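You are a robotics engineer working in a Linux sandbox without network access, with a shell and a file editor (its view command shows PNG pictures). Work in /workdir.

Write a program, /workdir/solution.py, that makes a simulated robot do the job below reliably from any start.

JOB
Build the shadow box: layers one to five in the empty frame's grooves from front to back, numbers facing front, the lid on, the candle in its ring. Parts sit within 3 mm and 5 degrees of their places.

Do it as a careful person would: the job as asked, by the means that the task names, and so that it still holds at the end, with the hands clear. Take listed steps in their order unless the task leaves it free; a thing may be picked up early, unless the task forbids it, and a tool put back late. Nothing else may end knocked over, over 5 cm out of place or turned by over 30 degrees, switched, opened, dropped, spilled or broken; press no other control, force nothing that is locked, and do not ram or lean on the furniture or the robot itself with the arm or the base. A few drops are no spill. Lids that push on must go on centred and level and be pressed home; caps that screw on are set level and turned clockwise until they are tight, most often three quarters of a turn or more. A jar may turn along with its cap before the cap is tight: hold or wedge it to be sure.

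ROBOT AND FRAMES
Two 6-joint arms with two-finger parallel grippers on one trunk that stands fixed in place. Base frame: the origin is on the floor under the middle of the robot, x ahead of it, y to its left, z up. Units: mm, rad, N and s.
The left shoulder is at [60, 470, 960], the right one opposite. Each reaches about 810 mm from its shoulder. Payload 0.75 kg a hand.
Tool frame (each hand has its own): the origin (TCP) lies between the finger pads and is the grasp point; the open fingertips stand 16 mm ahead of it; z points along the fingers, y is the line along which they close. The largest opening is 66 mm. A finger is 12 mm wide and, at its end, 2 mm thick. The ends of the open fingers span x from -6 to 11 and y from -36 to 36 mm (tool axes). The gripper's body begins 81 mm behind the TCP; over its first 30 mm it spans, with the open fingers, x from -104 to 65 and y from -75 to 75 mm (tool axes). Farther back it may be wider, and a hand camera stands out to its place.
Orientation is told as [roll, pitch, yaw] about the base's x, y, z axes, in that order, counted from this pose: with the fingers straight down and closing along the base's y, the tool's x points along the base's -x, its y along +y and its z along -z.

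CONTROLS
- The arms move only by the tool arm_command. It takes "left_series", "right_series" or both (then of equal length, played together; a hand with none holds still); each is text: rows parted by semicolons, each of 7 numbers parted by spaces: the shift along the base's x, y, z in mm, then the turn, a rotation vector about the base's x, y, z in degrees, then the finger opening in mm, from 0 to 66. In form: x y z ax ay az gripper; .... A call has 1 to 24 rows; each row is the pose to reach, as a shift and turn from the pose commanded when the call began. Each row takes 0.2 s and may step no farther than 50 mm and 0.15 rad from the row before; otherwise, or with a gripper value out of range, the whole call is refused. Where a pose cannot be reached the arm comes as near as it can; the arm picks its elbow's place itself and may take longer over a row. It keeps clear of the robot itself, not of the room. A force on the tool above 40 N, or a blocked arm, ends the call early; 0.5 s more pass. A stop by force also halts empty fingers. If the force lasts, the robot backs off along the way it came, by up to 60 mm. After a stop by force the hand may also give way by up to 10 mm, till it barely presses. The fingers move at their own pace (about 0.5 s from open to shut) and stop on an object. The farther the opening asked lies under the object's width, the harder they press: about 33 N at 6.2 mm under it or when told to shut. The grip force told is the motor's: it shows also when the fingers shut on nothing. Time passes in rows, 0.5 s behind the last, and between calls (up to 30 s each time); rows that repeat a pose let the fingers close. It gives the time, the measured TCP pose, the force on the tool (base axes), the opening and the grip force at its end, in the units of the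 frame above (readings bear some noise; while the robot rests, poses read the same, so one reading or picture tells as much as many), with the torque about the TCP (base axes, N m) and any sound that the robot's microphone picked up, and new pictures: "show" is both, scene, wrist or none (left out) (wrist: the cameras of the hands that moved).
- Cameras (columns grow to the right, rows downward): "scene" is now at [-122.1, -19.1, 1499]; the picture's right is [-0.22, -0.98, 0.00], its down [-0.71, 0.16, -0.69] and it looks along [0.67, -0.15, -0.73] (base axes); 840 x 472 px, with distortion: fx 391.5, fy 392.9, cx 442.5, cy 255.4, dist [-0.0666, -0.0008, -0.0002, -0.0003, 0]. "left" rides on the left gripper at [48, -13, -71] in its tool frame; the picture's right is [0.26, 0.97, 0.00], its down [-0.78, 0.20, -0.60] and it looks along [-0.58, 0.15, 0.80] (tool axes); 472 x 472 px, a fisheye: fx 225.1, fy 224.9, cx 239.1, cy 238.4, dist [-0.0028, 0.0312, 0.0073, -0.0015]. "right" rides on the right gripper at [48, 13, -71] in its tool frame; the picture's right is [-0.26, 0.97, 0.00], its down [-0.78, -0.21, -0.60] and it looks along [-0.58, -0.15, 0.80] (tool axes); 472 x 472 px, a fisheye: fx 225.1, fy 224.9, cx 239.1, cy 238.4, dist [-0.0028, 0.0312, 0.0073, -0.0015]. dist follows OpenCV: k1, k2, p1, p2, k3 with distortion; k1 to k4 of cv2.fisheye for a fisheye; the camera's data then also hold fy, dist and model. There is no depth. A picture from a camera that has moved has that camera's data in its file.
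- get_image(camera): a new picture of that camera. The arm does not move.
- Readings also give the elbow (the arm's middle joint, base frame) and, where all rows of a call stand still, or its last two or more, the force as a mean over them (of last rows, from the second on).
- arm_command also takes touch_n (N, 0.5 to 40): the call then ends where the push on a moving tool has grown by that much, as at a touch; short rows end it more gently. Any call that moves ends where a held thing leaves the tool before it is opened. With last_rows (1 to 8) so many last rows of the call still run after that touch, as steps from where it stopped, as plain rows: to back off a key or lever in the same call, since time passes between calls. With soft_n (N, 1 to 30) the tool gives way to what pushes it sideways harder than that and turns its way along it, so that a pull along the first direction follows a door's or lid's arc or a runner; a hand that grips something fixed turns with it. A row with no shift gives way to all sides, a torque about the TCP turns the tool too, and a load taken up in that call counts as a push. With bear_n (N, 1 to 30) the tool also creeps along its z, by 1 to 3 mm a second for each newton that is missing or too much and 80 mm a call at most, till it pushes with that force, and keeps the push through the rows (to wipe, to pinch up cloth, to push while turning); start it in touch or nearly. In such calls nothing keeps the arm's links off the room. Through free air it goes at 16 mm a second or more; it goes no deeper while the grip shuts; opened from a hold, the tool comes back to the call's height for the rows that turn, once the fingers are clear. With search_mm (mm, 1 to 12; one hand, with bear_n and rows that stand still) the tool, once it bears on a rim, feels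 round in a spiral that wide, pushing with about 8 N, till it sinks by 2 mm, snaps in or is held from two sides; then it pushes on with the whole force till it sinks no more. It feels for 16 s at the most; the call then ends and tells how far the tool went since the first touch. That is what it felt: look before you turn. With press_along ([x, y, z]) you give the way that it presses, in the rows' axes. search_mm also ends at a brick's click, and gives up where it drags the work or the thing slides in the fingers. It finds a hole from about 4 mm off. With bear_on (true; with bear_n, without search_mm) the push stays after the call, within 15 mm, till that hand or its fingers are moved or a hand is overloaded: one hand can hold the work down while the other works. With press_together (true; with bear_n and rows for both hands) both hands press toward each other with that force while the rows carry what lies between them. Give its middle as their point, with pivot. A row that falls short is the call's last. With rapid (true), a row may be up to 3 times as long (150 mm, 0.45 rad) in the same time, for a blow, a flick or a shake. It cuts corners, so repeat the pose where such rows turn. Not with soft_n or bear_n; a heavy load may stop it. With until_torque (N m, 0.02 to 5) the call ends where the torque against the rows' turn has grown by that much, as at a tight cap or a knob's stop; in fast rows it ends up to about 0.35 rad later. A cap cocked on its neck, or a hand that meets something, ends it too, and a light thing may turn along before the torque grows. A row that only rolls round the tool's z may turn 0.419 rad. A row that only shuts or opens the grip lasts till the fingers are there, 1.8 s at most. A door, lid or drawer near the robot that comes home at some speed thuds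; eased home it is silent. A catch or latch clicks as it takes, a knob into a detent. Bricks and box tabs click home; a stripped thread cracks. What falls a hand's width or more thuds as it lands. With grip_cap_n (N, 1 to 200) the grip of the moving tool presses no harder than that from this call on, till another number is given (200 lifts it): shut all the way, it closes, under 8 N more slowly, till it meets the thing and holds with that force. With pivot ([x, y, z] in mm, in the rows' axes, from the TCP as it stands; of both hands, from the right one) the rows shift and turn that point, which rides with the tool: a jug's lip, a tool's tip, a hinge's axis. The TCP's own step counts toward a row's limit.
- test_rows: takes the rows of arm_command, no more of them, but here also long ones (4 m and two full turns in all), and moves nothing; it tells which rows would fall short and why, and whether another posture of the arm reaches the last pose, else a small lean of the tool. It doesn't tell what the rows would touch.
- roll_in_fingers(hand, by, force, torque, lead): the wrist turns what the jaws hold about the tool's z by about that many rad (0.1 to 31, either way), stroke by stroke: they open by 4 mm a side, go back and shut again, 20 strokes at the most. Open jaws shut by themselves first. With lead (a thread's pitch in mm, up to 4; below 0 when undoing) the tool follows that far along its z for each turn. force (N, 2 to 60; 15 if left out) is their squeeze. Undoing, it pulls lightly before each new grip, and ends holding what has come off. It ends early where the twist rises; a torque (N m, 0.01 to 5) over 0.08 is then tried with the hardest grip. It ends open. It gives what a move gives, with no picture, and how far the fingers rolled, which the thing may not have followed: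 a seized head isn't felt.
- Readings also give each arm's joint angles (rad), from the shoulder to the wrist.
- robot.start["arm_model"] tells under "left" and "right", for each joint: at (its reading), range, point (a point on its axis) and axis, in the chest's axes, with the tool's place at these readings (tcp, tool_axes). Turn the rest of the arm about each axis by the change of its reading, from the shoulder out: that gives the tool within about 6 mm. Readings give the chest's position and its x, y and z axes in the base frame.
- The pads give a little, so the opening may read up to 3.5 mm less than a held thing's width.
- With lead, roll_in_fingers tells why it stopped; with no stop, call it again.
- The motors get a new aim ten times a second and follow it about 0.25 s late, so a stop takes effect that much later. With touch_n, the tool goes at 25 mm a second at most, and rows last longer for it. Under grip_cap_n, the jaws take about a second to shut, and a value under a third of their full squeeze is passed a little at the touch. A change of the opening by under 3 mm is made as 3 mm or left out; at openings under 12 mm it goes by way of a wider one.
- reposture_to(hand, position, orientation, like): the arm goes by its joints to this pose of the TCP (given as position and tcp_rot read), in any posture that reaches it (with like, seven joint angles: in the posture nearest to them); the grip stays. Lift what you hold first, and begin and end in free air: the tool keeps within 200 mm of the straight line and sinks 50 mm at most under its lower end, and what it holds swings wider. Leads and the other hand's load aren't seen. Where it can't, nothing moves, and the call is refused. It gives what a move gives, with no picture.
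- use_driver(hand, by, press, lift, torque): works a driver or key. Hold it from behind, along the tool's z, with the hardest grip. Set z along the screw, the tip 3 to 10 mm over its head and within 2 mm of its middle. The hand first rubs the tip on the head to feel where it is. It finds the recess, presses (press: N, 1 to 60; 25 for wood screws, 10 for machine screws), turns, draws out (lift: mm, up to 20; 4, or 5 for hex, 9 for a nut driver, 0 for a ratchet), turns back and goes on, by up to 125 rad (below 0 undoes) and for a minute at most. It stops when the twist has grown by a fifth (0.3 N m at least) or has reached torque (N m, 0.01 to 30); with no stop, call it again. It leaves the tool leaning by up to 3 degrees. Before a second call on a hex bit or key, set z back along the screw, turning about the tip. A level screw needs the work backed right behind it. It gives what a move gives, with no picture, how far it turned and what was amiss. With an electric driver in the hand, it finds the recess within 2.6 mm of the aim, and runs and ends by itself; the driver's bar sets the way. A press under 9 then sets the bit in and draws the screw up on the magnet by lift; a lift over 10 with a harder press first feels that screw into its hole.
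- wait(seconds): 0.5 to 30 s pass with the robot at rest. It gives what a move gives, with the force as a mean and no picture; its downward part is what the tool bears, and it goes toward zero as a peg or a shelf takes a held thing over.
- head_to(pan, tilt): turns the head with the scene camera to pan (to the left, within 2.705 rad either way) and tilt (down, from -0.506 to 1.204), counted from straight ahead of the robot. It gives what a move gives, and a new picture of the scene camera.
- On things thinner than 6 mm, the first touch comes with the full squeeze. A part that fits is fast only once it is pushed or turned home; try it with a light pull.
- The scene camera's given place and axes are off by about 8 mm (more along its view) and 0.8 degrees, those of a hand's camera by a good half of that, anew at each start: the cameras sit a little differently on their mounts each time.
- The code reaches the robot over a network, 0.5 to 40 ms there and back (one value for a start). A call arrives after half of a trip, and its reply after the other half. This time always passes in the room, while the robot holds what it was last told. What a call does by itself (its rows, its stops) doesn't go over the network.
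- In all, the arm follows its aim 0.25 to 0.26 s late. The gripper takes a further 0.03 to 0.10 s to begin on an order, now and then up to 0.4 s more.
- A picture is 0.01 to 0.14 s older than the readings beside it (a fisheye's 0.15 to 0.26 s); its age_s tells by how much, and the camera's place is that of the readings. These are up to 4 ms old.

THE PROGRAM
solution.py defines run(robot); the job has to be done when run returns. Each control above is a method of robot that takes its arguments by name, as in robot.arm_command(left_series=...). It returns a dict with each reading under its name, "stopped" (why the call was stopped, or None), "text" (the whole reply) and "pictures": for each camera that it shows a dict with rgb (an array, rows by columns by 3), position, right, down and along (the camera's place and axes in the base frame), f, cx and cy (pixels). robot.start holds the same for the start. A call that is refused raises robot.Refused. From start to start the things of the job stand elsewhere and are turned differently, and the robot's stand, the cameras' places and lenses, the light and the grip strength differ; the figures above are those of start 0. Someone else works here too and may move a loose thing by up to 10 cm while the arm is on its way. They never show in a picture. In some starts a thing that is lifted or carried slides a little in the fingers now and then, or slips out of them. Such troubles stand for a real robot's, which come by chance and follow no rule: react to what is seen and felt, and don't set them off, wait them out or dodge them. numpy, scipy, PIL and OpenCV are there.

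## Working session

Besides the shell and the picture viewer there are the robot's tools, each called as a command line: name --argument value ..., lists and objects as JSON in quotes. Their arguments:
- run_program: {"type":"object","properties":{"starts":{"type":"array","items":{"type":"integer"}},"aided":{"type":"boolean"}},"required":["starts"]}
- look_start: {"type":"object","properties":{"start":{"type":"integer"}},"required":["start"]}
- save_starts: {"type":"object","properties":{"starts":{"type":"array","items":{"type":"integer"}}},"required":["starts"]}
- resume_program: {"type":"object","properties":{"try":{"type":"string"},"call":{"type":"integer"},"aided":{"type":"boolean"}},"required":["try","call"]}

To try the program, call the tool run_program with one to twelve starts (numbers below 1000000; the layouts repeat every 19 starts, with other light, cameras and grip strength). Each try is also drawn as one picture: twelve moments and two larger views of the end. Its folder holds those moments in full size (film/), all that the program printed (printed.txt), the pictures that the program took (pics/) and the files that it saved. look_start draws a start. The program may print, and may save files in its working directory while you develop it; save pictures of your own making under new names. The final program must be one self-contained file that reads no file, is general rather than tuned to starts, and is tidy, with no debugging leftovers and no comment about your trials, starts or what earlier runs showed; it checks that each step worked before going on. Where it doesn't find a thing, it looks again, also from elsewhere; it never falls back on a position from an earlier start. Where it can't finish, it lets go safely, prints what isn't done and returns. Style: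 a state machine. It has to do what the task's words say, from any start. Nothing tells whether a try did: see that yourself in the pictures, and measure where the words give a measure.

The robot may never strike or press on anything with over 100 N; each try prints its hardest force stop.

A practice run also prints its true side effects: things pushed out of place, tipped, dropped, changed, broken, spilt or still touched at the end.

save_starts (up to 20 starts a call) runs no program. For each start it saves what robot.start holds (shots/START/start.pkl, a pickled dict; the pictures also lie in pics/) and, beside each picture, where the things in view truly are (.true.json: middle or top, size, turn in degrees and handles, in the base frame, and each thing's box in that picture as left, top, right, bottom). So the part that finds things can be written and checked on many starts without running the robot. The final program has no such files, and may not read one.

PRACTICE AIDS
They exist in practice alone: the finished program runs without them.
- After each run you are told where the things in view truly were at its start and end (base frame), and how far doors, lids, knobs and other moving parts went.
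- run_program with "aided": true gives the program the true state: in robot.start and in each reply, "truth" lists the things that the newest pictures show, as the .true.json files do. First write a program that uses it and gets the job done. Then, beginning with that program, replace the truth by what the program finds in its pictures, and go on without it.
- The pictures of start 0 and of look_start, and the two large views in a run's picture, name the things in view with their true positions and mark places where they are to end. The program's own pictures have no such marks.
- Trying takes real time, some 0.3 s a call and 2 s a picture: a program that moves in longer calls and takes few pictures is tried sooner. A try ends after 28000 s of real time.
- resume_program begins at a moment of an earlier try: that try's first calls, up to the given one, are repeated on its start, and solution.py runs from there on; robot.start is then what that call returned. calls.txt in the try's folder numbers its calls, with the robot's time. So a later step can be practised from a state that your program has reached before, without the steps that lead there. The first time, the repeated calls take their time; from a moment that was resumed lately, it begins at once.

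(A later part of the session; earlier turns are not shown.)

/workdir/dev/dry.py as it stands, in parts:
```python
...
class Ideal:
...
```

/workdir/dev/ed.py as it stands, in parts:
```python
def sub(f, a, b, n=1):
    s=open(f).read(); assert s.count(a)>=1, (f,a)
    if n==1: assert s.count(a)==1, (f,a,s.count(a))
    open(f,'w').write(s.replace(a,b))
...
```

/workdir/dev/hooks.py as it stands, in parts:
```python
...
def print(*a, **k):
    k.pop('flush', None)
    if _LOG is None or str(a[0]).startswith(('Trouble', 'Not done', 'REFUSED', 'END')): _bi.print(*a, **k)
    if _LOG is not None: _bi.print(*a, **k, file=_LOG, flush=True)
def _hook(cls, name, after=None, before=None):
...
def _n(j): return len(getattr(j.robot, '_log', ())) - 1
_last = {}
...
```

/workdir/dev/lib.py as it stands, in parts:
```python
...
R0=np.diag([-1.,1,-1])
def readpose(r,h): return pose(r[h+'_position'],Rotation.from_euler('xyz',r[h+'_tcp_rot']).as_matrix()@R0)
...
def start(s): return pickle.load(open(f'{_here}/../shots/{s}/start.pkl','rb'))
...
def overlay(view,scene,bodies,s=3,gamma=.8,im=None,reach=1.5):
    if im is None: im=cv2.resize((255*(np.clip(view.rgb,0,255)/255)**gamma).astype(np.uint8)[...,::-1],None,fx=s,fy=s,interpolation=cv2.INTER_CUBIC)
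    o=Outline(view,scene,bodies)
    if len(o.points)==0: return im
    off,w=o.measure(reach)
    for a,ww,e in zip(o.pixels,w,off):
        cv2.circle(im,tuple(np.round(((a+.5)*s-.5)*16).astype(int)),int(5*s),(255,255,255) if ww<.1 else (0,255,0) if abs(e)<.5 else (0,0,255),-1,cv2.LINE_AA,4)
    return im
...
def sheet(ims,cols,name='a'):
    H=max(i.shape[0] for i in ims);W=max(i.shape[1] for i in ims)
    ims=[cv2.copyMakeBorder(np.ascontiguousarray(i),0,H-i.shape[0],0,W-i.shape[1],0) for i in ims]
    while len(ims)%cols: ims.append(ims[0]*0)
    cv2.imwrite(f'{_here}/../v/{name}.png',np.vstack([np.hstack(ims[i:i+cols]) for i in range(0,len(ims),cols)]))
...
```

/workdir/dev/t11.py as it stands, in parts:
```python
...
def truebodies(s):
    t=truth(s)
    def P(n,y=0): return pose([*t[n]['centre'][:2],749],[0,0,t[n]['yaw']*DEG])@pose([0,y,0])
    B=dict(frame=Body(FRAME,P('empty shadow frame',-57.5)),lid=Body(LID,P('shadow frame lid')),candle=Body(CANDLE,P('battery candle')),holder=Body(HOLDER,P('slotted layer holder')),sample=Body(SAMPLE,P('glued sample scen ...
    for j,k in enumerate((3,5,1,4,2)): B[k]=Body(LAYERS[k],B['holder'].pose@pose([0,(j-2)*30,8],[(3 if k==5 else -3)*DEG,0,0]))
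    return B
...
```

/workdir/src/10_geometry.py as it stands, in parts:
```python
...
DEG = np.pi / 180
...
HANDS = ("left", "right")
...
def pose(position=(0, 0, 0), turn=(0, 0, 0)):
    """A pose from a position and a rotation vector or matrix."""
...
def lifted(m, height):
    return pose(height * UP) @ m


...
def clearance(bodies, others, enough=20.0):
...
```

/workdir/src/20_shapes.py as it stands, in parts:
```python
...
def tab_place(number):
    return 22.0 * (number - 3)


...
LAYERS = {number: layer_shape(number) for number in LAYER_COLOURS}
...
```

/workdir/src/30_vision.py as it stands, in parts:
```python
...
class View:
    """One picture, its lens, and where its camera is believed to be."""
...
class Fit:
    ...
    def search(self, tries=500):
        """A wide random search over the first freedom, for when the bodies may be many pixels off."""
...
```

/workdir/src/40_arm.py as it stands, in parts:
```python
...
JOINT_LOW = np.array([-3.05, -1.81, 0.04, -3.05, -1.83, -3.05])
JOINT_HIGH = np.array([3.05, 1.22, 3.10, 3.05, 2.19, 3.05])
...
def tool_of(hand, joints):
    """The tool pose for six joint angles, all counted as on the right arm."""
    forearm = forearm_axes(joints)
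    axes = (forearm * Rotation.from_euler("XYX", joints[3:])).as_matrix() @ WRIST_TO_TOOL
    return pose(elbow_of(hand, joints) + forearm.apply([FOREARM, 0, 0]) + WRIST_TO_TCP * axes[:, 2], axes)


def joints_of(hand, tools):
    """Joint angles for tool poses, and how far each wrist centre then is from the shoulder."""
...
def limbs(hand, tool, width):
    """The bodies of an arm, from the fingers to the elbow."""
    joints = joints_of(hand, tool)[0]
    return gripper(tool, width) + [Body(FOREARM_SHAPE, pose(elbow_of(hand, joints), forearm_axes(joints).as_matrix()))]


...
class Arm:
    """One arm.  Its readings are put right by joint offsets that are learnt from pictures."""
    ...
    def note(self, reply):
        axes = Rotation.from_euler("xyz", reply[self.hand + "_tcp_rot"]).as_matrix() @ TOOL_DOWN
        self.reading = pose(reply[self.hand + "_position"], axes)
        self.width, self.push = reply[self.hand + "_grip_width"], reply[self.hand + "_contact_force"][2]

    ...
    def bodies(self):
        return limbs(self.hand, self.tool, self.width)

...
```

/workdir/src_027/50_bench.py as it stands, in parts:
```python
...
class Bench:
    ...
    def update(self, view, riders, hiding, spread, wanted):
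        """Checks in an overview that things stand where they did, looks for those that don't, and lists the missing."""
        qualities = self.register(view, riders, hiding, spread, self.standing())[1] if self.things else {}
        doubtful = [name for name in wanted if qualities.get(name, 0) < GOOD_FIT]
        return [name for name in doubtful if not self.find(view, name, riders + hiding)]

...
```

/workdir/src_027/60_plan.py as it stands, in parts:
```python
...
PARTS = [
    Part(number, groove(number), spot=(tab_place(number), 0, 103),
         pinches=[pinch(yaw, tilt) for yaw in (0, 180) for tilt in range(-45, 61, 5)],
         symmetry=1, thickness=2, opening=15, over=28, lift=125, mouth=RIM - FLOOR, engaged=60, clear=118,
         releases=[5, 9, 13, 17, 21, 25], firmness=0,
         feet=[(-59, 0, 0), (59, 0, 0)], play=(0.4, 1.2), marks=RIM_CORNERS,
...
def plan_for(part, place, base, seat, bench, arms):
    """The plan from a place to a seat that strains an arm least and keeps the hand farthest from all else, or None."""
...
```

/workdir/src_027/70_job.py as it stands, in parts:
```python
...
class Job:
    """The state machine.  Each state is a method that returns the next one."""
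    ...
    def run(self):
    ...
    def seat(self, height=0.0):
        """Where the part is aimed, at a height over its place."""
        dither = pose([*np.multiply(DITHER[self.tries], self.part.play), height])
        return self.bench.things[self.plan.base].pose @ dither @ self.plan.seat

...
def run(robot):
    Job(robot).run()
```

```bash
cd /workdir && cat runs/027_start406/pics/036_left.json; echo; cat dev/lib.py; cat dev/show.py; cat dev/ed.py; cat dev/rec.py; cat build.sh
```

```text
{"position": [359.1, -58.1, 1098.8], "right": [-0.9633, -0.224, 0.1476], "down": [-0.2198, 0.9746, 0.045], "along": [-0.154, 0.0109, -0.9881], "f": 225.1, "cx": 239.1, "cy": 238.4, "fy": 224.9, "dist": [-0.0028, 0.0312, 0.0073, -0.0015], "model": "fisheye", "age_s": 0.216}
import glob,pickle,os,json
_here=os.path.dirname(os.path.abspath(__file__))
for _f in sorted(glob.glob(_here+'/../src/*.py')): exec(compile(open(_f).read(),_f,'exec'))
from scipy.optimize import least_squares
wrap=lambda a:(a+np.pi)%(2*np.pi)-np.pi
R0=np.diag([-1.,1,-1])
def readpose(r,h): return pose(r[h+'_position'],Rotation.from_euler('xyz',r[h+'_tcp_rot']).as_matrix()@R0)
def pics(run,cam):
    out=[];last={}
    for tag,r in pickle.load(open(_here+'/../runs/'+run+'/log.pkl','rb')):
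        last={**last,**r}
        if cam in (r.get('pictures') or {}): out.append((tag,r['pictures'][cam],last))
    return out
def start(s): return pickle.load(open(f'{_here}/../shots/{s}/start.pkl','rb'))
def truth(s):
    th={}
    for c in ['scene','left','right']:
        for t in json.load(open(f'{_here}/../shots/{s}/pics/000_{c}.true.json'))['things']: th[t['name']]=t
    return th
def overlay(view,scene,bodies,s=3,gamma=.8,im=None,reach=1.5):
    if im is None: im=cv2.resize((255*(np.clip(view.rgb,0,255)/255)**gamma).astype(np.uint8)[...,::-1],None,fx=s,fy=s,interpolation=cv2.INTER_CUBIC)
    o=Outline(view,scene,bodies)
    if len(o.points)==0: return im
    off,w=o.measure(reach)
    for a,ww,e in zip(o.pixels,w,off):
        cv2.circle(im,tuple(np.round(((a+.5)*s-.5)*16).astype(int)),int(5*s),(255,255,255) if ww<.1 else (0,255,0) if abs(e)<.5 else (0,0,255),-1,cv2.LINE_AA,4)
    return im
def ortho(view,M,o,ux,uy,w,h,s,gamma=1):
    a,b=np.meshgrid((np.arange(int(w*s))+.5)/s,(np.arange(int(h*s))+.5)/s)
    P=np.array(o,float)+a[...,None]*np.array(ux,float)+b[...,None]*np.array(uy,float)
    return (255*(np.clip(view.sample(view.project(apply(M,P))),0,255)/255)**gamma).astype(np.uint8)[...,::-1].copy()
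def rule(im,s,x0,y0,st=10):
    h,w=im.shape[:2]
    for x in np.arange(np.ceil(x0/st)*st,x0+w/s,st):
        u=int((x-x0)*s); cv2.line(im,(u,0),(u,8),(0,255,255)); cv2.line(im,(u,h-8),(u,h),(0,255,255)); cv2.putText(im,'%d'%x,(u+2,20),0,.4,(0,255,255))
    for y in np.arange(np.floor(y0/st)*st,y0-h/s,-st):
        v=int((y0-y)*s); cv2.line(im,(0,v),(8,v),(0,255,255));cv2.line(im,(w-8,v),(w,v),(0,255,255)); cv2.putText(im,'%d'%y,(10,v+4),0,.4,(0,255,255))
    return im
def sheet(ims,cols,name='a'):
    H=max(i.shape[0] for i in ims);W=max(i.shape[1] for i in ims)
    ims=[cv2.copyMakeBorder(np.ascontiguousarray(i),0,H-i.shape[0],0,W-i.shape[1],0) for i in ims]
    while len(ims)%cols: ims.append(ims[0]*0)
    cv2.imwrite(f'{_here}/../v/{name}.png',np.vstack([np.hstack(ims[i:i+cols]) for i in range(0,len(ims),cols)]))
def bundle(views,mk,par,free,groups=None,iters=(3,2,1.5,1.5),spread=(.05,.05,.05,8,8,8),pw=.1):
    """mk(par,i)->(scene,bodies). Each sample is tied to its edge by a linear model in the parameters (matched by nearest edge)."""
    par=dict(par); groups=groups or list(range(len(views))); G=max(groups)+1; nf=len(free); spread=np.array(spread)
    tot=np.zeros((G,6))
    def E(bs): return np.concatenate([apply(b.pose,b.shape.edges[:,:2]) for b in bs])
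    for R in iters:
        A=np.zeros((nf+6*G,nf+6*G)); rows=[]
        for i,v in enumerate(views):
            sc,bs=mk(par,i); o=Outline(v,sc,bs)
            if len(o.points)<5: continue
            off,w=o.measure(v,R); E0=E(bs); V0=E0.reshape(-1,3); J=np.zeros((len(off),nf+6*G))
            from scipy.spatial import cKDTree
            for k,n in enumerate(free):
                q=dict(par); q[n]+=.01; E1=E(mk(q,i)[1]); E1=np.concatenate([E1,E1[:,::-1]])
                d,j=cKDTree(E1.reshape(-1,6)).query(E0.reshape(-1,6)); E1=np.where((d<.1)[:,None,None],E1[j],E0)
                P=E1[o.edge,0]+(E1[o.edge,1]-E1[o.edge,0])*o.share[:,None]
                J[:,k]=((v.project(P)-o.pixels)*o.normals).sum(1)/.01
            keep=v.pose.copy()
            for k in range(6):
                x=np.zeros(6); x[k]=1e-3*spread[k]; v.pose=keep@pose(x[3:],x[:3]); J[:,nf+6*groups[i]+k]=((v.project(o.points)-o.pixels)*o.normals).sum(1)/1e-3
            v.pose=keep; rows.append((J,off,w))
        J,off,w=[np.concatenate(a) for a in zip(*rows)]; x=np.zeros(nf+6*G); pr=np.r_[[pw]*nf,np.ones(6*G)]; x0=np.r_[np.zeros(nf),(tot/spread).ravel()]
        for s in R*np.array([1,.6,.4,.3,.25,.25]):
            m=off-J@x; t=w/(1+(m/s)**2)**1.5/.36
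            x=np.linalg.solve(J.T@(J*t[:,None])+np.diag(pr),J.T@(t*off)-pr*x0)
        for k,n in enumerate(free): par[n]+=float(np.clip(x[k],-2,2))
        tw=x[nf:].reshape(G,6)*spread; tot+=tw
        for i,v in enumerate(views): v.pose=v.pose@pose(tw[groups[i],3:],tw[groups[i],:3])
        print(R,len(off),np.mean((abs(m)<.8)*np.minimum(2*w,1)).round(2),np.median(abs(m[w>.3])).round(3),{k:round(par[k],2) for k in free},flush=True)
    return par,tot
def rec(run): return pickle.load(open(_here+'/../runs/'+run+'/rec.pkl','rb'))
def recpics(run,cam): return [r['pictures'][cam] for n,k,r in rec(run) if not isinstance(r,str) and cam in (r.get('pictures') or {})]
def bgr(v): return np.clip(v.rgb,0,255).astype(np.uint8)[...,::-1].copy()
np.set_printoptions(suppress=True,precision=2,linewidth=160)
"""show.py RUN:call ... : replays and draws the last fit after each call, compactly"""
import sys,io,contextlib
from replay import *
ims=[]
for a in sys.argv[1:]:
    run,call=a.split(':'); buf=io.StringIO()
    import subprocess
    with contextlib.redirect_stdout(buf): job,out,fits=play(run,[int(call)],s=1.5)
    print(a,'\n'.join(l[:170] for l in buf.getvalue().splitlines()[-2:]))
    ims+=out.get(int(call),[])
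sheet(ims,min(len(ims),3 if len(ims)!=4 else 2))
def sub(f, a, b, n=1):
    s=open(f).read(); assert s.count(a)>=1, (f,a)
    if n==1: assert s.count(a)==1, (f,a,s.count(a))
    open(f,'w').write(s.replace(a,b))
def between(f,a,b,new):
    s=open(f).read(); i=s.index(a); j=s.index(b,i) if b else len(s); open(f,'w').write(s[:i]+new+s[j:])
G,S,V,A,B,P,J=['/workdir/src/'+x+'.py' for x in ('10_geometry','20_shapes','30_vision','40_arm','50_bench','60_plan','70_job')]
H='/workdir/dev/hooks.py'


# ---- dev only: records all calls
import pickle as _pk, time as _time, traceback as _tb
class _Rec:
    def __init__(s, robot):
        s._r = robot; s.start = robot.start; s.Refused = robot.Refused; s._log = [('start', {}, robot.start)]
    def __getattr__(s, name):
        f = getattr(s._r, name)
        def call(**kw):
            try: r = f(**kw)
            except s.Refused as e:
                s._log.append((name, kw, str(e))); print('REFUSED', name, e); raise
            s._log.append((name, kw, r)); return r
        return call
_run = run
def run(robot):
    global _LOG
    r = _Rec(robot); _LOG = open('log.txt', 'w')
    try:
        if 'RESUME' in globals():
            d = '/workdir/runs/' + RESUME[0]; r._log = _pk.load(open(d + '/rec.pkl', 'rb'))[:RESUME[1] + 1]; r.start = r._log[0][2]
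            old = _pk.load(open(d + '/snaps.pkl', 'rb')); _snaps.extend(s for s in old if s['call'] < RESUME[1])
            j = Job(r); state = _restore(j, [s for s in old if s['call'] == RESUME[1]][0])
            if 'experiment' in globals(): experiment(j)
            else: _once(j, state); j.run()
        else: _run(r)
    except Exception: print('END', ''.join(_tb.format_exc().splitlines(True)[-7:]))
    finally: print('END', len(r._log), 'calls'); _pk.dump(r._log, open('rec.pkl', 'wb')); _pk.dump(_snaps, open('snaps.pkl', 'wb'))
#!/bin/bash
cd /workdir
if [ "$1" = dev ]; then cat src/*.py dev/hooks.py $2 dev/rec.py > solution.py; else cat src/*.py > solution.py; fi
python -m py_compile solution.py && rm -rf __pycache__
```

```bash
cd /workdir/dev && cat > picreplay.py <<'EOF'
"""picreplay.py RUN [upto] : replays a final-build run from its pics/ alone (readings from the camera data)"""
import sys
from lib import *
from PIL import Image
exec(compile(open('/workdir/dev/hooks.py').read(),'hooks','exec'))
def load(run):
    out=[]
    for f in sorted(glob.glob(f'/workdir/runs/{run}/pics/*.png')):
        d=json.load(open(f[:-4]+'.json')); d['rgb']=np.array(Image.open(f).convert('RGB')); n,c=os.path.basename(f)[:-4].split('_'); out.append((int(n),c,d))
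    return out
class Done(BaseException): pass
class Fake:
    class Refused(Exception): pass
    def __init__(s,run,upto):
        P=load(run); st=start(0); s.upto=upto
        s.m={h:inverse(readpose(st,h))@View(st['pictures'][h]).pose for h in HANDS}
        s.P=[p for p in P if p[0]>0]; s.start={'pictures':{c:d for n,c,d in P if n==0}}; s._log=[(0,0,{})]
        for h in HANDS: s.start.update(s.read(h,s.start['pictures'][h],66))
    def read(s,h,d,w):
        T=View(d).pose@inverse(s.m[h])
        return {h+'_position':T[:3,3],h+'_tcp_rot':Rotation.from_matrix(T[:3,:3]@R0).as_euler('xyz'),h+'_grip_width':w,h+'_contact_force':[0,0,0]}
    def nxt(s,c):
        n,cc,d=s.P[0]
        if n>s.upto: raise Done
        if cc!=c: print('DIVERGED at',n,cc,c); raise Done
        s.P.pop(0); s._log=[(0,0,{})]*(n+1); return {'pictures':{c:d}}
    def get_image(s,camera): return s.nxt(camera)
    def head_to(s,**k): return s.nxt('scene')
def _mv(a,*x,**k):
    d=next((d for n,c,d in a.robot.P if c==a.hand),None)
    if d is None: raise Done
    a.note(a.robot.read(a.hand,d,max(a.opening,.7)))
Arm.move=_mv; Arm._send=_mv
def play(run,upto=9999):
    j=Job(Fake(run,upto))
    try: j.run()
    except Done: pass
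    return j
if __name__=='__main__': play(sys.argv[1],int(sys.argv[2]) if len(sys.argv)>2 else 9999)
EOF
OMP_NUM_THREADS=1 python picreplay.py 027_start406 230
```

```text
[0 1s] begin 1
   mount left [ 53.4 -14.9 -74.3] 1.00
   mount right [ 50.1  12.1 -76.6] 1.00
[5 2s] survey 1
   find mat True [ 406.3 -159.1  744.5] 90
   find sample True [ 447.3 -479.5  825. ] -90
   find frame True [ 399.6 -121.3  802. ] -90
   find lid True [ 364.8 -300.6  775.5] -90
   find candle True [ 467.8 -284.   793. ] -136
   find holder True [410.9  67.8 759.5] 90
[6 13s] inspect_holder 1
   reg mat 0.97 frame 0.76 holder 0.73 cam [ -0.7  -0.5   1.2   8.6 -12.3   2.1]
   faces [(1, -90, 3), (2, -90, 3), (3, -90, 3), (4, -90, 3), (5, -90, -3)]
[12 18s] choose 1
   plan left tilt -35 release 9
[12 19s] reach 1
   reg mat 0.97 frame 0.91 holder 0.81 cam [-0.8 -0.   0.4  0.3 -2.7  0.2]
   [18] tool-grip [-2.1 -3.6 77.8] [-2.  -0.8  0.6]
[18 21s] grasp 1
      settle x1 left [1.8 0.2 2.1] Fz 0
   reg mat 0.99 frame 0.91 holder 0.83 cam [-0.1 -0.  -0.2  0.1 -0.3 -0.1]
   [21] tool-grip [ 2.2  0.6 30.1] [ 0.3  0.3 -1.1]
      settle x1 left [-0.5 -0.3 -0.2] Fz 0
   reg mat 0.76 frame 0.94 holder 0.83 cam [ 0.  -0.1  0.  -0.1  0.   0.2]
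   [24] tool-grip [-0.2 -1.1 -0.5] [-0.6 -0.2 -0. ]
   grip left 0.0 -> 0.7
[24 25s] lift 1
[24 25s] carry 1
[24 26s] post_watcher 1
   reg mat 0.94 frame 0.84 lid 0.98 holder 0.78 cam [-2.  -4.  -0.4  9.5  4.5  9.8]
Trouble with layer 1: it or the frame is not where it should be
[38 31s] back_off 1
[38 31s] begin 1
[38 32s] survey 1
DIVERGED at 44 left scene
```

```bash
cd /workdir/dev && cat > t50.py <<'EOF'
from picreplay import *
import picreplay as pr
Job.pass_mark=property(lambda s:0.2)
ims={}
def w(j,r):
    f=pr._last['fit']; out=[]
    for v in dict.fromkeys(v for v,_ in f.sights):
        im=None
        for vv,b in f.sights:
            if vv is v: im=overlay(v,f.scene,b,1.5,im=im)
        out.append(im)
    ims[pr._n(j)]=out
pr._hook(Job,'watch',w)
play('027_start406',230)
pickle.dump(ims,open('/tmp/ims.pkl','wb'))
sheet(ims[38]+ims[45],2)
EOF
OMP_NUM_THREADS=1 python t50.py | tail -n +28
```

```text
[24 23s] carry 1
[24 23s] post_watcher 1
   reg mat 0.94 frame 0.84 lid 0.98 holder 0.78 cam [-2.  -4.  -0.4  9.5  4.5  9.8]
Trouble with layer 1: it or the frame is not where it should be
[38 28s] back_off 1
[38 29s] begin 1
[38 29s] survey 1
DIVERGED at 44 left sceneTraceback (most recent call last):
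  File "/workdir/dev/t50.py", line 16, in <module>
    sheet(ims[38]+ims[45],2)
          ~~~^^^^
KeyError: 38
```

View /workdir/v/a.png

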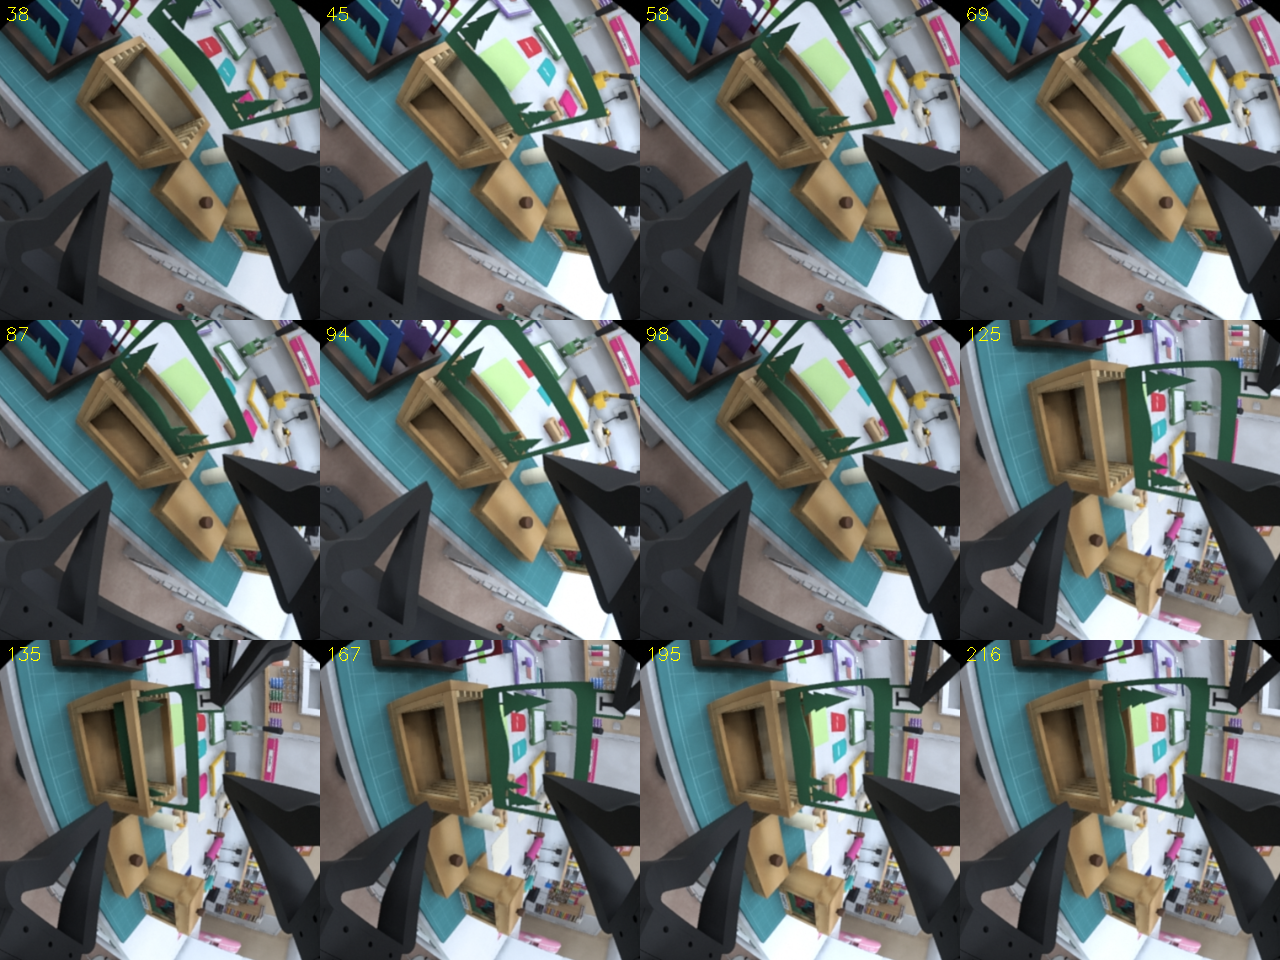

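```bash
cd /workdir/dev && sed -i 's/^Arm.move=_mv; Arm._send=_mv/Arm.move=_mv; Arm._send=lambda a,*x: setattr(a,"width",max(a.opening,.7))/' picreplay.py && sed -i '/pass_mark/d' t50.py && OMP_NUM_THREADS=1 python t50.py | tail -n +28
```

```text
[24 24s] carry 1
[24 24s] post_watcher 1
   reg mat 0.94 frame 0.84 lid 0.98 holder 0.79 cam [-2.  -4.  -0.4  9.3  4.6  9.9]
   [38] watch q [93, 70, 97] n [360, 106, 294] feet [  0.3   2.9 148.1] rot [ 0.7 -0.  -0. ] hold [ 1.5 -0.1 -1.8] [ 0.2 -0.3 -0.1]
[38 30s] align 1
      settle x1 left [ 1.2 -0.3 -0.1] Fz 0
   [45] watch q [91, 70, 97] n [217, 121, 239] feet [ -3.6   1.1 115.3] rot [-0.2  2.4 -0.2] hold [ 1.5 -0.2 -1.3] [ 0.  -2.4 -0.1]
      settle x1 left [-0.1  0.   1.2] Fz 0
   [58] watch q [85, 73, 93] n [277, 136, 251] feet [-11.6  -0.1  93.2] rot [0.  7.1 0.1] hold [ 1.7 -0.1  0.2] [-0.1 -9.5 -0.2]
      settle x12 left [-0.6 -1.   0.4] Fz 0
   [69] watch q [89, 71, 94] n [256, 104, 263] feet [ 1.  -0.9 99.1] rot [-0.1  0.1 -0.5] hold [ 1.8 -0.1  0.8] [-0.1 -9.4 -0.2]
      settle x12 left [ 0.6  0.7 -0.9] Fz 0
   [87] watch q [86, 75, 94] n [278, 124, 250] feet [-11.8   1.   91.4] rot [0.2 6.3 0.5] hold [ 1.  -0.3  2.3] [  0.3 -15.6  -0.3]
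      settle x1 left [-0.  -0.2 -1.2] Fz 0
   [94] watch q [87, 74, 95] n [254, 83, 266] feet [ 0.8 -0.3 97.7] rot [-0.3  0.1  0.2] hold [ 1.1 -0.3  2.6] [  0.3 -15.5  -0.2]
      settle x1 left [-0.4  0.1  1.4] Fz 0
   [98] watch q [87, 71, 95] n [250, 81, 259] feet [-2.8 -0.1 98.5] rot [ 0.2  1.5 -0.2] hold [ 0.9 -0.2  2.5] [  0.4 -17.2  -0.2]
      settle x12 left [-2.   3.9 29.1] Fz 0
Trouble with layer 1: it cannot be lined up
[98 48s] back_off 1
[98 49s] begin 1
[98 49s] survey 1
   reg mat 0.96 sample 0.93 frame 0.69 holder 0.75 cam [-0.6  0.1 -0.1  0.3 -9.5  9. ]
   find lid False False False
   find candle True [ 466.3 -283.   793. ] -118
   reg mat 0.97 sample 0.91 frame 0.72 holder 0.75 cam [-0.5  0.1 -0.1  1.5 -4.1  5.9]
   find lid False False False
DIVERGED at 118 right scene
```

View /workdir/v/a.png

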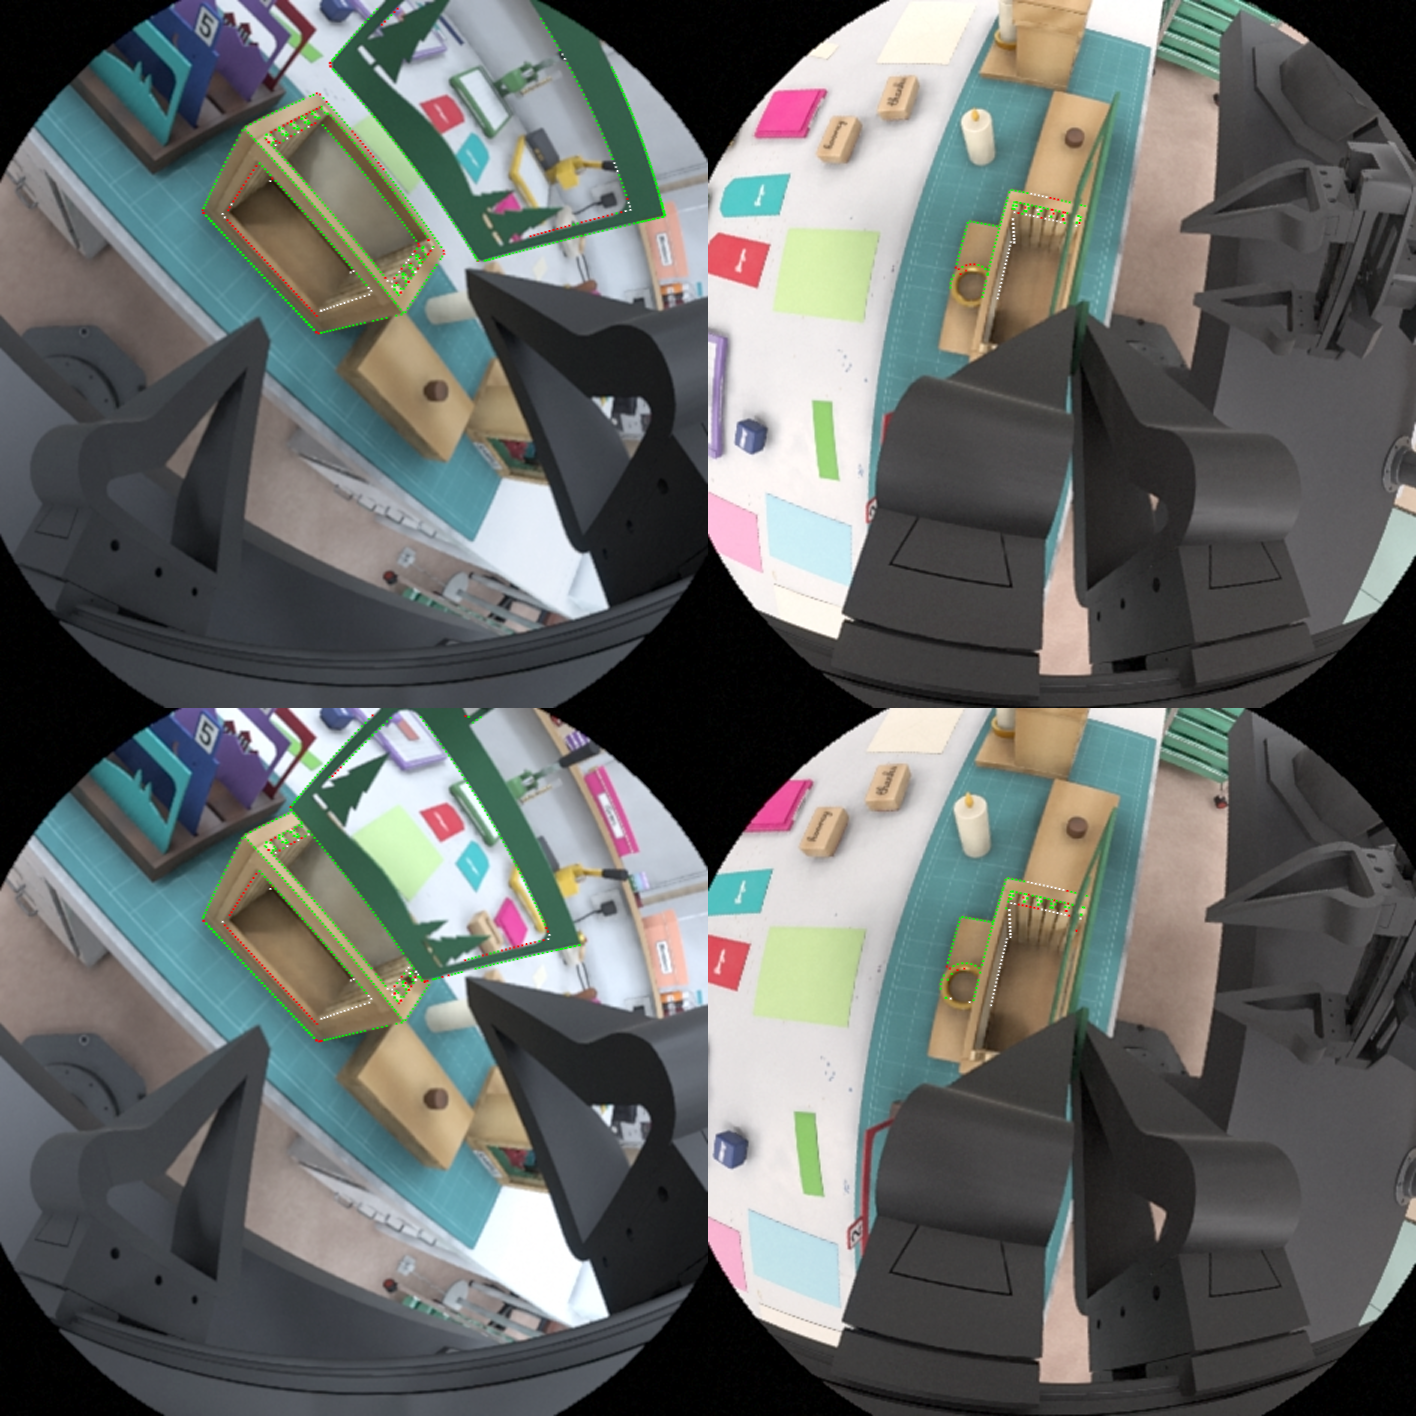

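```bash
cd /workdir/dev && python - <<'EOF'
from ed import *
sub('picreplay.py','''    d=next((d for n,c,d in a.robot.P if c==a.hand),None)
    if d is None: raise Done
''','''    c,d=next(((c,d) for n,c,d in a.robot.P if c in (a.hand,'scene')),(0,None))
    if d is None: raise Done
    if c=='scene': a.reading=tool_of(a.hand,joints_of(a.hand,pose(-a.offsets[6:])@x[0][-1])[0]-a.offsets[:6]); return
''')
EOF
OMP_NUM_THREADS=1 python t50.py | tail -n +52 | grep -v settle; grep -n "" ../runs/027_start406/calls.txt | awk '{print $2,$4}' | awk '{ if ($2!=p) {printf "%s x%d @%s | ", p, n, t; n=0} n++; p=$2; t=$1}' | cut -c1-3000
```

```text
   reg mat 0.93 sample 0.90 frame 0.74 lid 0.96 candle 1.00 holder 0.72 cam [-0.4  0.1 -0.1  2.3 -2.7  8.5]
[111 48s] carry 1
[111 48s] post_watcher 1
   reg mat 0.90 frame 0.57 lid 0.95 candle 0.44 holder 0.80 cam [-0.3 -0.  -0.1  0.   0.8 -0.6]
   [120] watch q [74, 66, 95] n [274, 75, 309] feet [-19.2  -3.5 119.8] rot [-0.5  7.9 -0.7] hold [ 0.3 -0.1  3.7] [  0.2 -23.5  -0.1]
[120 55s] align 1
   [125] watch q [74, 76, 95] n [288, 47, 302] feet [  1.2   0.3 119.9] rot [-0.1 -0.2  0.1] hold [ 0.4 -0.1  3.9] [  0.3 -23.6  -0. ]
   [128] watch q [69, 76, 94] n [212, 55, 289] feet [ 0.4 -0.6 99.2] rot [ 0.   0.  -0.2] hold [ 0.3 -0.1  4.5] [  0.3 -23.7  -0.1]
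[128 60s] insert 1
   [135] watch q [89, 86, 95] n [347, 126, 189] feet [ 0.8 -0.4 57.4] rot [ 0.4 -0.2 -0.2] hold [-0.6 -0.1  5.7] [  0.  -23.5  -0.1]
   inserted to 117.8 [ -1.9  -0.7 117.8] Fz 0 align
[135 63s] align 1
   [144] watch q [75, 78, 95] n [276, 47, 334] feet [ -1.6  -0.3 117.9] rot [ 0.1 -0.1 -0.3] hold [-0.4 -0.2  5.4] [  0.3 -23.3  -0. ]
   [151] watch q [70, 77, 95] n [215, 55, 289] feet [ 0.5  0.  98.3] rot [-0.3 -0.2  0.3] hold [-0.3 -0.1  5.3] [  0.3 -23.3  -0.1]
[151 68s] insert 1
   [159] watch q [90, 84, 96] n [334, 127, 188] feet [ 0.  -0.3 57.5] rot [ 0.5  0.  -0.3] hold [-0.6 -0.1  5.7] [  0.  -23.3  -0.1]
   inserted to 117.1 [  1.8   0.1 117.1] Fz 0 align
[159 71s] align 1
   [167] watch q [76, 78, 95] n [280, 49, 323] feet [  0.8   0.4 116.4] rot [-0.2 -0.  -0.3] hold [-0.5 -0.2  5.8] [  0.3 -23.5  -0. ]
   [173] watch q [69, 79, 94] n [216, 60, 286] feet [ 0.1 -0.5 99.5] rot [-0.3 -0.1  0.1] hold [-0.6 -0.1  6.1] [  0.3 -23.6  -0.1]
[173 76s] insert 1
   [180] watch q [88, 84, 96] n [291, 124, 200] feet [-0.4 -1.4 59.5] rot [ 0.2  0.1 -0.4] hold [-0.6 -0.1  5.8] [  0.  -23.6  -0.1]
   inserted to 118.0 [ -0.4  -1.3 118. ] Fz 0 align
[180 79s] align 1
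   [189] watch q [76, 73, 91] n [269, 56, 330] feet [ -1.4  -0.3 117.1] rot [-0.   0.2 -0.1] hold [-0.2 -0.1  5.5] [  0.3 -23.8   0. ]
   [195] watch q [69, 74, 95] n [210, 57, 285] feet [-0.3 -0.3 99.7] rot [-0.3 -0.1  0.4] hold [-0.3 -0.1  5.2] [  0.3 -23.8  -0.1]
[195 86s] insert 1
   [202] watch q [89, 82, 96] n [339, 115, 191] feet [ 0.6  0.7 57.6] rot [ 0.4  0.  -0.2] hold [-0.8 -0.2  5.9] [  0.1 -23.6  -0.1]
   inserted to 118.6 [ -0.   -0.6 118.6] Fz 0 align
[202 88s] align 1
   [210] watch q [75, 79, 95] n [275, 52, 306] feet [  0.8   0.  118.4] rot [-0.1 -0.4 -1.4] hold [-0.7 -0.2  5.9] [  0.3 -23.3  -0. ]
   [216] watch q [67, 79, 93] n [202, 57, 291] feet [-6.2 -0.4 94.8] rot [-0.6  3.4 -0.3] hold [-1.3  0.   6.8] [ -0.1 -26.9  -0.1]
DIVERGED at 228 scene left
 x0 @ | arm_command x1 @5.1 | get_image x1 @5.1 | arm_command x1 @9.0 | get_image x1 @9.0 | head_to x1 @10.2 | arm_command x3 @32.9 | get_image x1 @32.9 | arm_command x3 @51.8 | get_image x1 @51.8 | arm_command x1 @58.3 | get_image x1 @58.3 | arm_command x1 @65.2 | get_image x1 @65.2 | arm_command x6 @91.2 | get_image x3 @93.4 | arm_command x3 @108.0 | get_image x2 @108.0 | arm_command x7 @143.2 | get_image x2 @143.2 | arm_command x6 @173.9 | get_image x2 @174.0 | arm_command x12 @233.3 | get_image x2 @233.3 | arm_command x4 @254.2 | get_image x2 @254.2 | arm_command x1 @260.7 | get_image x2 @260.7 | arm_command x9 @296.8 | head_to x2 @301.9 | arm_command x5 @326.1 | get_image x3 @328.6 | arm_command x2 @339.4 | get_image x2 @339.4 | arm_command x1 @345.5 | get_image x2 @345.5 | arm_command x5 @352.7 | get_image x2 @352.7 | arm_command x6 @368.8 | get_image x2 @368.9 | arm_command x4 @389.2 | get_image x2 @389.2 | arm_command x5 @396.8 | get_image x2 @396.8 | arm_command x6 @412.4 | get_image x2 @412.5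 | arm_command x3 @428.4 | get_image x2 @428.5 | arm_command x5 @436.1 | get_image x2 @436.1 | arm_command x6 @452.4 | get_image x2 @452.4 | arm_command x3 @467.9 | get_image x2 @467.9 | arm_command x5 @475.4 | get_image x2 @475.4 | arm_command x6 @491.1 | get_image x2 @491.1 | arm_command x3 @507.0 | get_image x2 @507.0 | arm_command x10 @545.7 | head_to x2 @551.0 | arm_command x3 @564.2 | get_image x1 @564.2 | arm_command x3 @578.7 | head_to x2 @583.8 | arm_command x3 @597.3 | get_image x1 @597.3 | arm_command x3 @611.0 | head_to x2 @616.8 | arm_command x3 @630.7 | get_image x1 @630.7 | arm_command x3 @645.9 | head_to x2 @652.2 | arm_command x2 @661.1 | get_image x1 @661.1 | arm_command x2 @671.4 | head_to x2 @677.9 | arm_command x3 @693.5 | get_image x1 @693.5 | arm_command x3 @708.4 | head_to x2 @714.2 | arm_command x2 @726.1 | get_image x1 @726.1 | arm_command x3 @740.1 | head_to x2 @745.3 | arm_command x3 @759.6 | get_image x1 @759.6 | 
```

```bash
cd /workdir; sed -n 100,112p runs/027_start406/calls.txt; cat > dev/t51.py <<'EOF'
"""slide statistics from dev logs"""
import re,glob,numpy as np
tot=0
for f in sorted(glob.glob('/workdir/runs/0[12]*_start*/log.txt')):
    run=f.split('/')[-2]
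    if int(run[:3]) not in (17,19,20,25,26,28): continue
    tot+=1; part=None; last=None; out=[]
    for l in open(f):
        m=re.match(r'\[\d+ \d+s\] (\w+) (\w+)',l)
        if m:
            part=m[2]
            if m[1]=='lift': last=np.zeros(6); first=True
        m=re.search(r'hold \[(.*?)\] \[(.*?)\]',l)
        if m and last is not None:
            h=np.array((m[1]+' '+m[2]).split(),float); d=h-last; last=h
            if abs(d[4])>2.5 or abs(d[2])>(4.2 if first else 3): out.append('%s%s(z%+.0f r%+.0f)'%(part,'*'*first,d[2],d[4]))
            first=False
    if out: print(run,' '.join(out))
print(tot)
EOF
python dev/t51.py; sed -n '/^def clearance/,/^$/p' src/10_geometry.py; cat dev/dry.py
```

```text
100 350.4 s arm_command
101 351.6 s arm_command
102 352.7 s arm_command
103 352.7 s get_image
104 352.7 s get_image
105 355.8 s arm_command
106 356.9 s arm_command
107 358.0 s arm_command
108 360.7 s arm_command
109 364.9 s arm_command
110 368.8 s arm_command
111 368.8 s get_image
112 368.9 s get_image
017_start21 2*(z+3 r+4) 2(z-3 r-4)
017_start23 5*(z+1 r-8) 5(z-1 r+8)
019_start22 lid*(z+4 r-0) candle*(z+6 r-2)
019_start24 1*(z+2 r+4) candle(z-1 r+3)
019_start26 4*(z+2 r+3) lid*(z+5 r+0)
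019_start38 1*(z+2 r+4) 2(z+7 r+6)
019_start51 1(z+1 r-3) 2*(z+0 r-3) lid*(z+7 r-0)
020_start100 1(z+4 r-3) 2(z+3 r+3) 4(z+3 r-3) 5*(z+6 r-3) 5(z+0 r-4)
020_start101 2*(z-1 r-5) 5*(z+0 r-4)
020_start103 5(z+0 r-4)
020_start104 1(z+4 r+10)
020_start105 5*(z+0 r-4) lid*(z+4 r-1)
020_start107 lid*(z+4 r+2)
020_start108 2*(z+4 r-7)
020_start111 1(z+2 r-5) 3(z+13 r-1) 4(z+1 r+3) 5(z+1 r+4) 5(z+1 r+3)
025_start200 5*(z+6 r-15)
025_start201 2(z+2 r+3) 4(z+2 r+4)
025_start202 2*(z-0 r+3) 4(z+2 r+3) 5(z+0 r-3)
025_start203 lid(z+4 r+0)
025_start204 lid(z+4 r-0)
025_start206 1*(z+1 r-4) 3*(z+5 r+0) lid*(z+5 r-4)
025_start207 1*(z-2 r+4) 2(z+2 r+3) 5*(z-1 r-4)
025_start208 5*(z+0 r-3)
025_start210 1*(z-0 r+3) 1(z+2 r+4) 1(z+2 r+5) 2(z+2 r-4) lid(z+4 r+0) lid(z+4 r+0)
026_start309 2(z+2 r+3) lid(z+4 r-0) candle*(z+4 r+0)
026_start310 4*(z+0 r-4)
026_start313 4*(z+2 r-3) 4(z+3 r-4)
026_start317 2(z+3 r-3) 3(z+5 r+1) 4*(z+3 r-7) 5*(z-0 r-3)
028_start406 4(z+5 r-4)
56
def clearance(bodies, others, enough=20.0):
    for body in bodies:
        for other in others:
            if np.linalg.norm(body.middle - other.middle) < body.radius + other.radius + enough:
                between = inverse(other.pose) @ body.pose
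                enough = min(enough, other.shape.gap(apply(between, body.shape.wires), max(enough, 0.0)),
                             body.shape.gap(apply(inverse(between), other.shape.wires), max(enough, 0.0)))
    return enough

"""dry.py starts... : the job without vision on an ideal robot"""
from lib import *
import lib,sys,time
from t11 import truebodies
class Ideal:
    class Refused(Exception): pass
    def __init__(s,st): s.start=st; s.r=dict(st); s.rows=0
    def arm_command(s,**kw):
        for h in HANDS:
            if h+'_series' in kw:
                rows=np.array([x.split() for x in kw[h+'_series'].split(';')],float); s.rows+=len(rows); x=rows[-1]; T=readpose(s.r,h)
                T=pose(T[:3,3]+x[:3],(pose(turn=x[3:6]*DEG)@T)[:3,:3])
                s.r[h+'_position']=T[:3,3]; s.r[h+'_tcp_rot']=Rotation.from_matrix(T[:3,:3]@R0).as_euler('xyz'); s.r[h+'_contact_force']=[0,0,0]; s.r[h+'_grip_width']=max(x[6],s.held.get(h,0) if x[6]==0 else 0)
        return {**s.r,'stopped':None}
    def head_to(s,**k): return s.start
    def get_image(s,**k): return s.start
def dry(s,move=None):
    r=Ideal(start(s)); r.held={}; j=Job(r); T=truebodies(s); out=[]
    if move: move(T)
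    def update(*a):
        if not j.bench.things: j.bench.things=T; j.bench.support={k:'holder' for k in LAYERS}
        return []
    j.bench.update=update; j.bench.face_layers=lambda *a:None; j.locate=lambda *a:None; j.sits=lambda:True; j.watch=lambda:j.load_of(j.worker)
    for a in j.arms.values(): a.calibrate=lambda:None
    ch=j.choose; ca=j.post_watcher
    def choose():
        t=time.time(); n=ch(); p=j.plan; r.held={p.hand:j.part.thickness-1.5}; out.append('%s:%s%.0f/%d(%.0fs)'%(j.part.name,p.hand[0],np.arcsin(-p.grip[2,0])/DEG,p.release,time.time()-t)); return n
    def carry():
        n=ca(); e=apply(inverse(T['frame'].pose),(j.watcher.tool@j.watcher.mount)[:3,3])-apply(inverse(T['frame'].pose),j.seat(j.part.mouth)[:3,3]); out.append('[az%.0f el%.0f d%.0f]'%(np.arctan2(e[0],-e[1])/DEG,np.arcsin(unit(e)[2])/DEG,np.linalg.norm(e))); return n
    j.choose=choose; j.post_watcher=carry
    t=time.time(); j.run(); print(s,'yaw %.0f'%(yaw_of(T['frame'].pose)/DEG),'LEFT %d'%len(j.todo) if j.todo else 'ok','%.0fs'%(time.time()-t),'rows',r.rows,' '.join(out),flush=True)
if __name__=='__main__':
    for s in map(int,sys.argv[1:]): dry(s)
```

```bash
cd /workdir/dev && cat > t52.py <<'EOF'
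"""what a layer turned in the fingers does to reach and room"""
from dry import *
for s in map(int,sys.argv[1:]):
    r=Ideal(start(s)); j=Job(r); T=truebodies(s); b=j.bench; b.things=T; b.support={k:'holder' for k in LAYERS}; out=[]
    for part in PARTS[:5]:
        n=part.name; p=plan_for(part,T[n].pose,'frame',part.seat,b,j.arms); seat=T['frame'].pose@part.seat; row=[]
        if n!=3:
            for th in (0,8,15,24)[:4 if n in(1,5) else 3]:
                # the layer turns about the spot so that its middle goes under the tab
                turn=pose(part.spot)@pose([0,0,-th/4],[0,-np.sign(tab_place(n))*th*DEG,0])@inverse(pose(part.spot))
                grip=inverse(turn)@p.grip
                J,st=joints_of(p.hand,np.array([lifted(seat@grip,h) for h in (20,99,138)]))
                jr=np.minimum(J-JOINT_LOW,JOINT_HIGH-J).min()
                free=[h for h in range(5,140,4) if clearance(limbs(p.hand,lifted(seat@grip,h),12),b.bodies(but=[T[n]]),9)>=1.5][0]
                row.append('%d/%d%s'%(st.max(),free,'!'*(st.max()>600)+'J'*(jr<.03)+'W'*(J[:,4].min()<.1)))
            out.append('%d:%s%+.0f '%(n,p.hand[0],np.arcsin(-p.grip[2,0])/DEG)+' '.join(row))
        T[n].pose=seat; b.support[n]='frame'
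    print(s,' | '.join(out),flush=True)
EOF
sed -i "s/'!'\*(st.max()>600)+'J'\*(jr<.03)+'W'\*(J\[:,4\].min()<.1)/'!'*int(st.max()>600)+'J'*int(jr<.03)+'W'*int(J[:,4].min()<.1)/" t52.py
(OMP_NUM_THREADS=1 python t52.py 0 1 2 3 4 5 6 7 8 9 > /tmp/a.txt & OMP_NUM_THREADS=1 python t52.py 10 11 12 13 14 15 16 17 18 > /tmp/b.txt; wait); cat /tmp/a.txt /tmp/b.txt
```

```text
0 1:l+40 561/5 535/5 513/5W 488/5W | 2:l+45 566/17 541/17 521/17W | 4:r-35 525/5 518/5 513/5 | 5:r-25 541/5 536/5 532/5 526/5
1 1:l+15 538/5 512/5 489/5 459/5 | 2:l-15 555/13 529/13 505/13 | 4:l-30 548/13 576/9 601/5! | 5:r-20 433/5 410/5 390/5 364/5
2 1:l-0 492/5 506/5 518/5 533/5 | 2:l-15 465/5 479/5 491/5 | 4:l-15 469/5 459/5 450/5 | 5:l-15 472/5 464/5 456/5 447/5
3 1:r-30 541/5 541/5 541/5 540/5 | 2:r-30 539/5 538/5 536/5 | 4:r-15 529/5 535/5 539/5 | 5:r-15 528/5 535/5 540/5 546/5
4 1:l-30 543/5 569/5 592/5 622/5! | 2:l-15 568/5 594/5 616/5! | 4:l-10 541/5 517/5 496/5 | 5:l-15 504/5 481/5 459/5 432/5
5 1:l-15 543/5 567/5 587/5 613/5! | 2:l-15 534/5 557/5 577/5 | 4:l-15 518/5 498/5 480/5 | 5:l-15 511/5 492/5 476/5 454/5
6 1:l-35 538/5 513/17 492/29 467/49 | 2:l-35 560/17 536/13 515/29 | 4:r-25 415/5 395/5 378/5 | 5:r-15 434/5 416/5 399/5 378/5
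7 1:l-35 545/5 522/17 502/29 479/49 | 2:l-35 567/17 544/17 525/29 | 4:r+30 452/5 432/5 416/5 | 5:r-20 468/5 449/5 433/5 413/5
8 1:l-0 480/5 458/5 438/5 410/5 | 2:l-5 515/5 493/5 473/9 | 4:l+5 529/9 553/5 573/5 | 5:l+10 535/9 560/5 581/5 608/5!J
9 1:l-5 440/5 422/5 404/5 380/5 | 2:l-15 483/5 466/5 449/5 | 4:l-15 525/5 544/5 559/5 | 5:l-10 535/5 555/5 571/5 590/5J
10 1:l-15 543/5 518/5 496/5 467/5 | 2:l-20 549/13 524/13 501/13 | 4:l-35 545/17 571/13 595/9 | 5:r-25 457/5 435/5 417/5 394/5
11 1:l+5 539/5 515/5 492/5 463/5 | 2:l+15 529/13 504/13 481/13 | 4:l-20 551/13 578/9 601/5! | 5:r-15 476/5 453/5 432/5 404/5
12 1:l+10 528/5 502/5 479/5 449/5 | 2:l+15 533/13 507/13 484/13 | 4:l-20 554/13 582/9 606/5! | 5:r-25 441/5 418/5 398/5 372/5
13 1:l-30 545/5 521/5 501/17 476/37 | 2:l-35 552/17 528/17 509/29 | 4:r-30 456/5 436/5 420/5 | 5:r-25 464/5 445/5 429/5 409/5
14 1:l-20 550/5 577/5 601/5! 631/5! | 2:l-15 552/5 579/5 602/5! | 4:l-15 525/5 501/5 479/5 | 5:l-15 513/5 489/5 468/5 440/5
15 1:l+20 559/5 588/5 613/5! 644/5! | 2:l+20 542/5 571/5 595/5 | 4:l+15 527/5 500/5 477/5 | 5:l+15 512/5 486/5 462/5 431/5
16 1:l-0 522/5 500/5 480/5 453/5 | 2:l+5 534/9 511/9 491/9 | 4:l-15 542/13 567/9 589/5 | 5:l-20 548/13 574/9 596/5 624/5!
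17 1:l-30 549/5 576/5 600/5! 631/5! | 2:l-20 560/5 587/5 610/5! | 4:l-15 533/5 507/5 485/5 | 5:l-15 511/5 486/5 464/5 434/5
18 1:r-30 485/5 504/5 521/5 543/5 | 2:r-30 467/5 486/5 503/5 | 4:r+20 458/5 443/5 429/5 | 5:r+20 442/5 427/5 414/5 397/5
```

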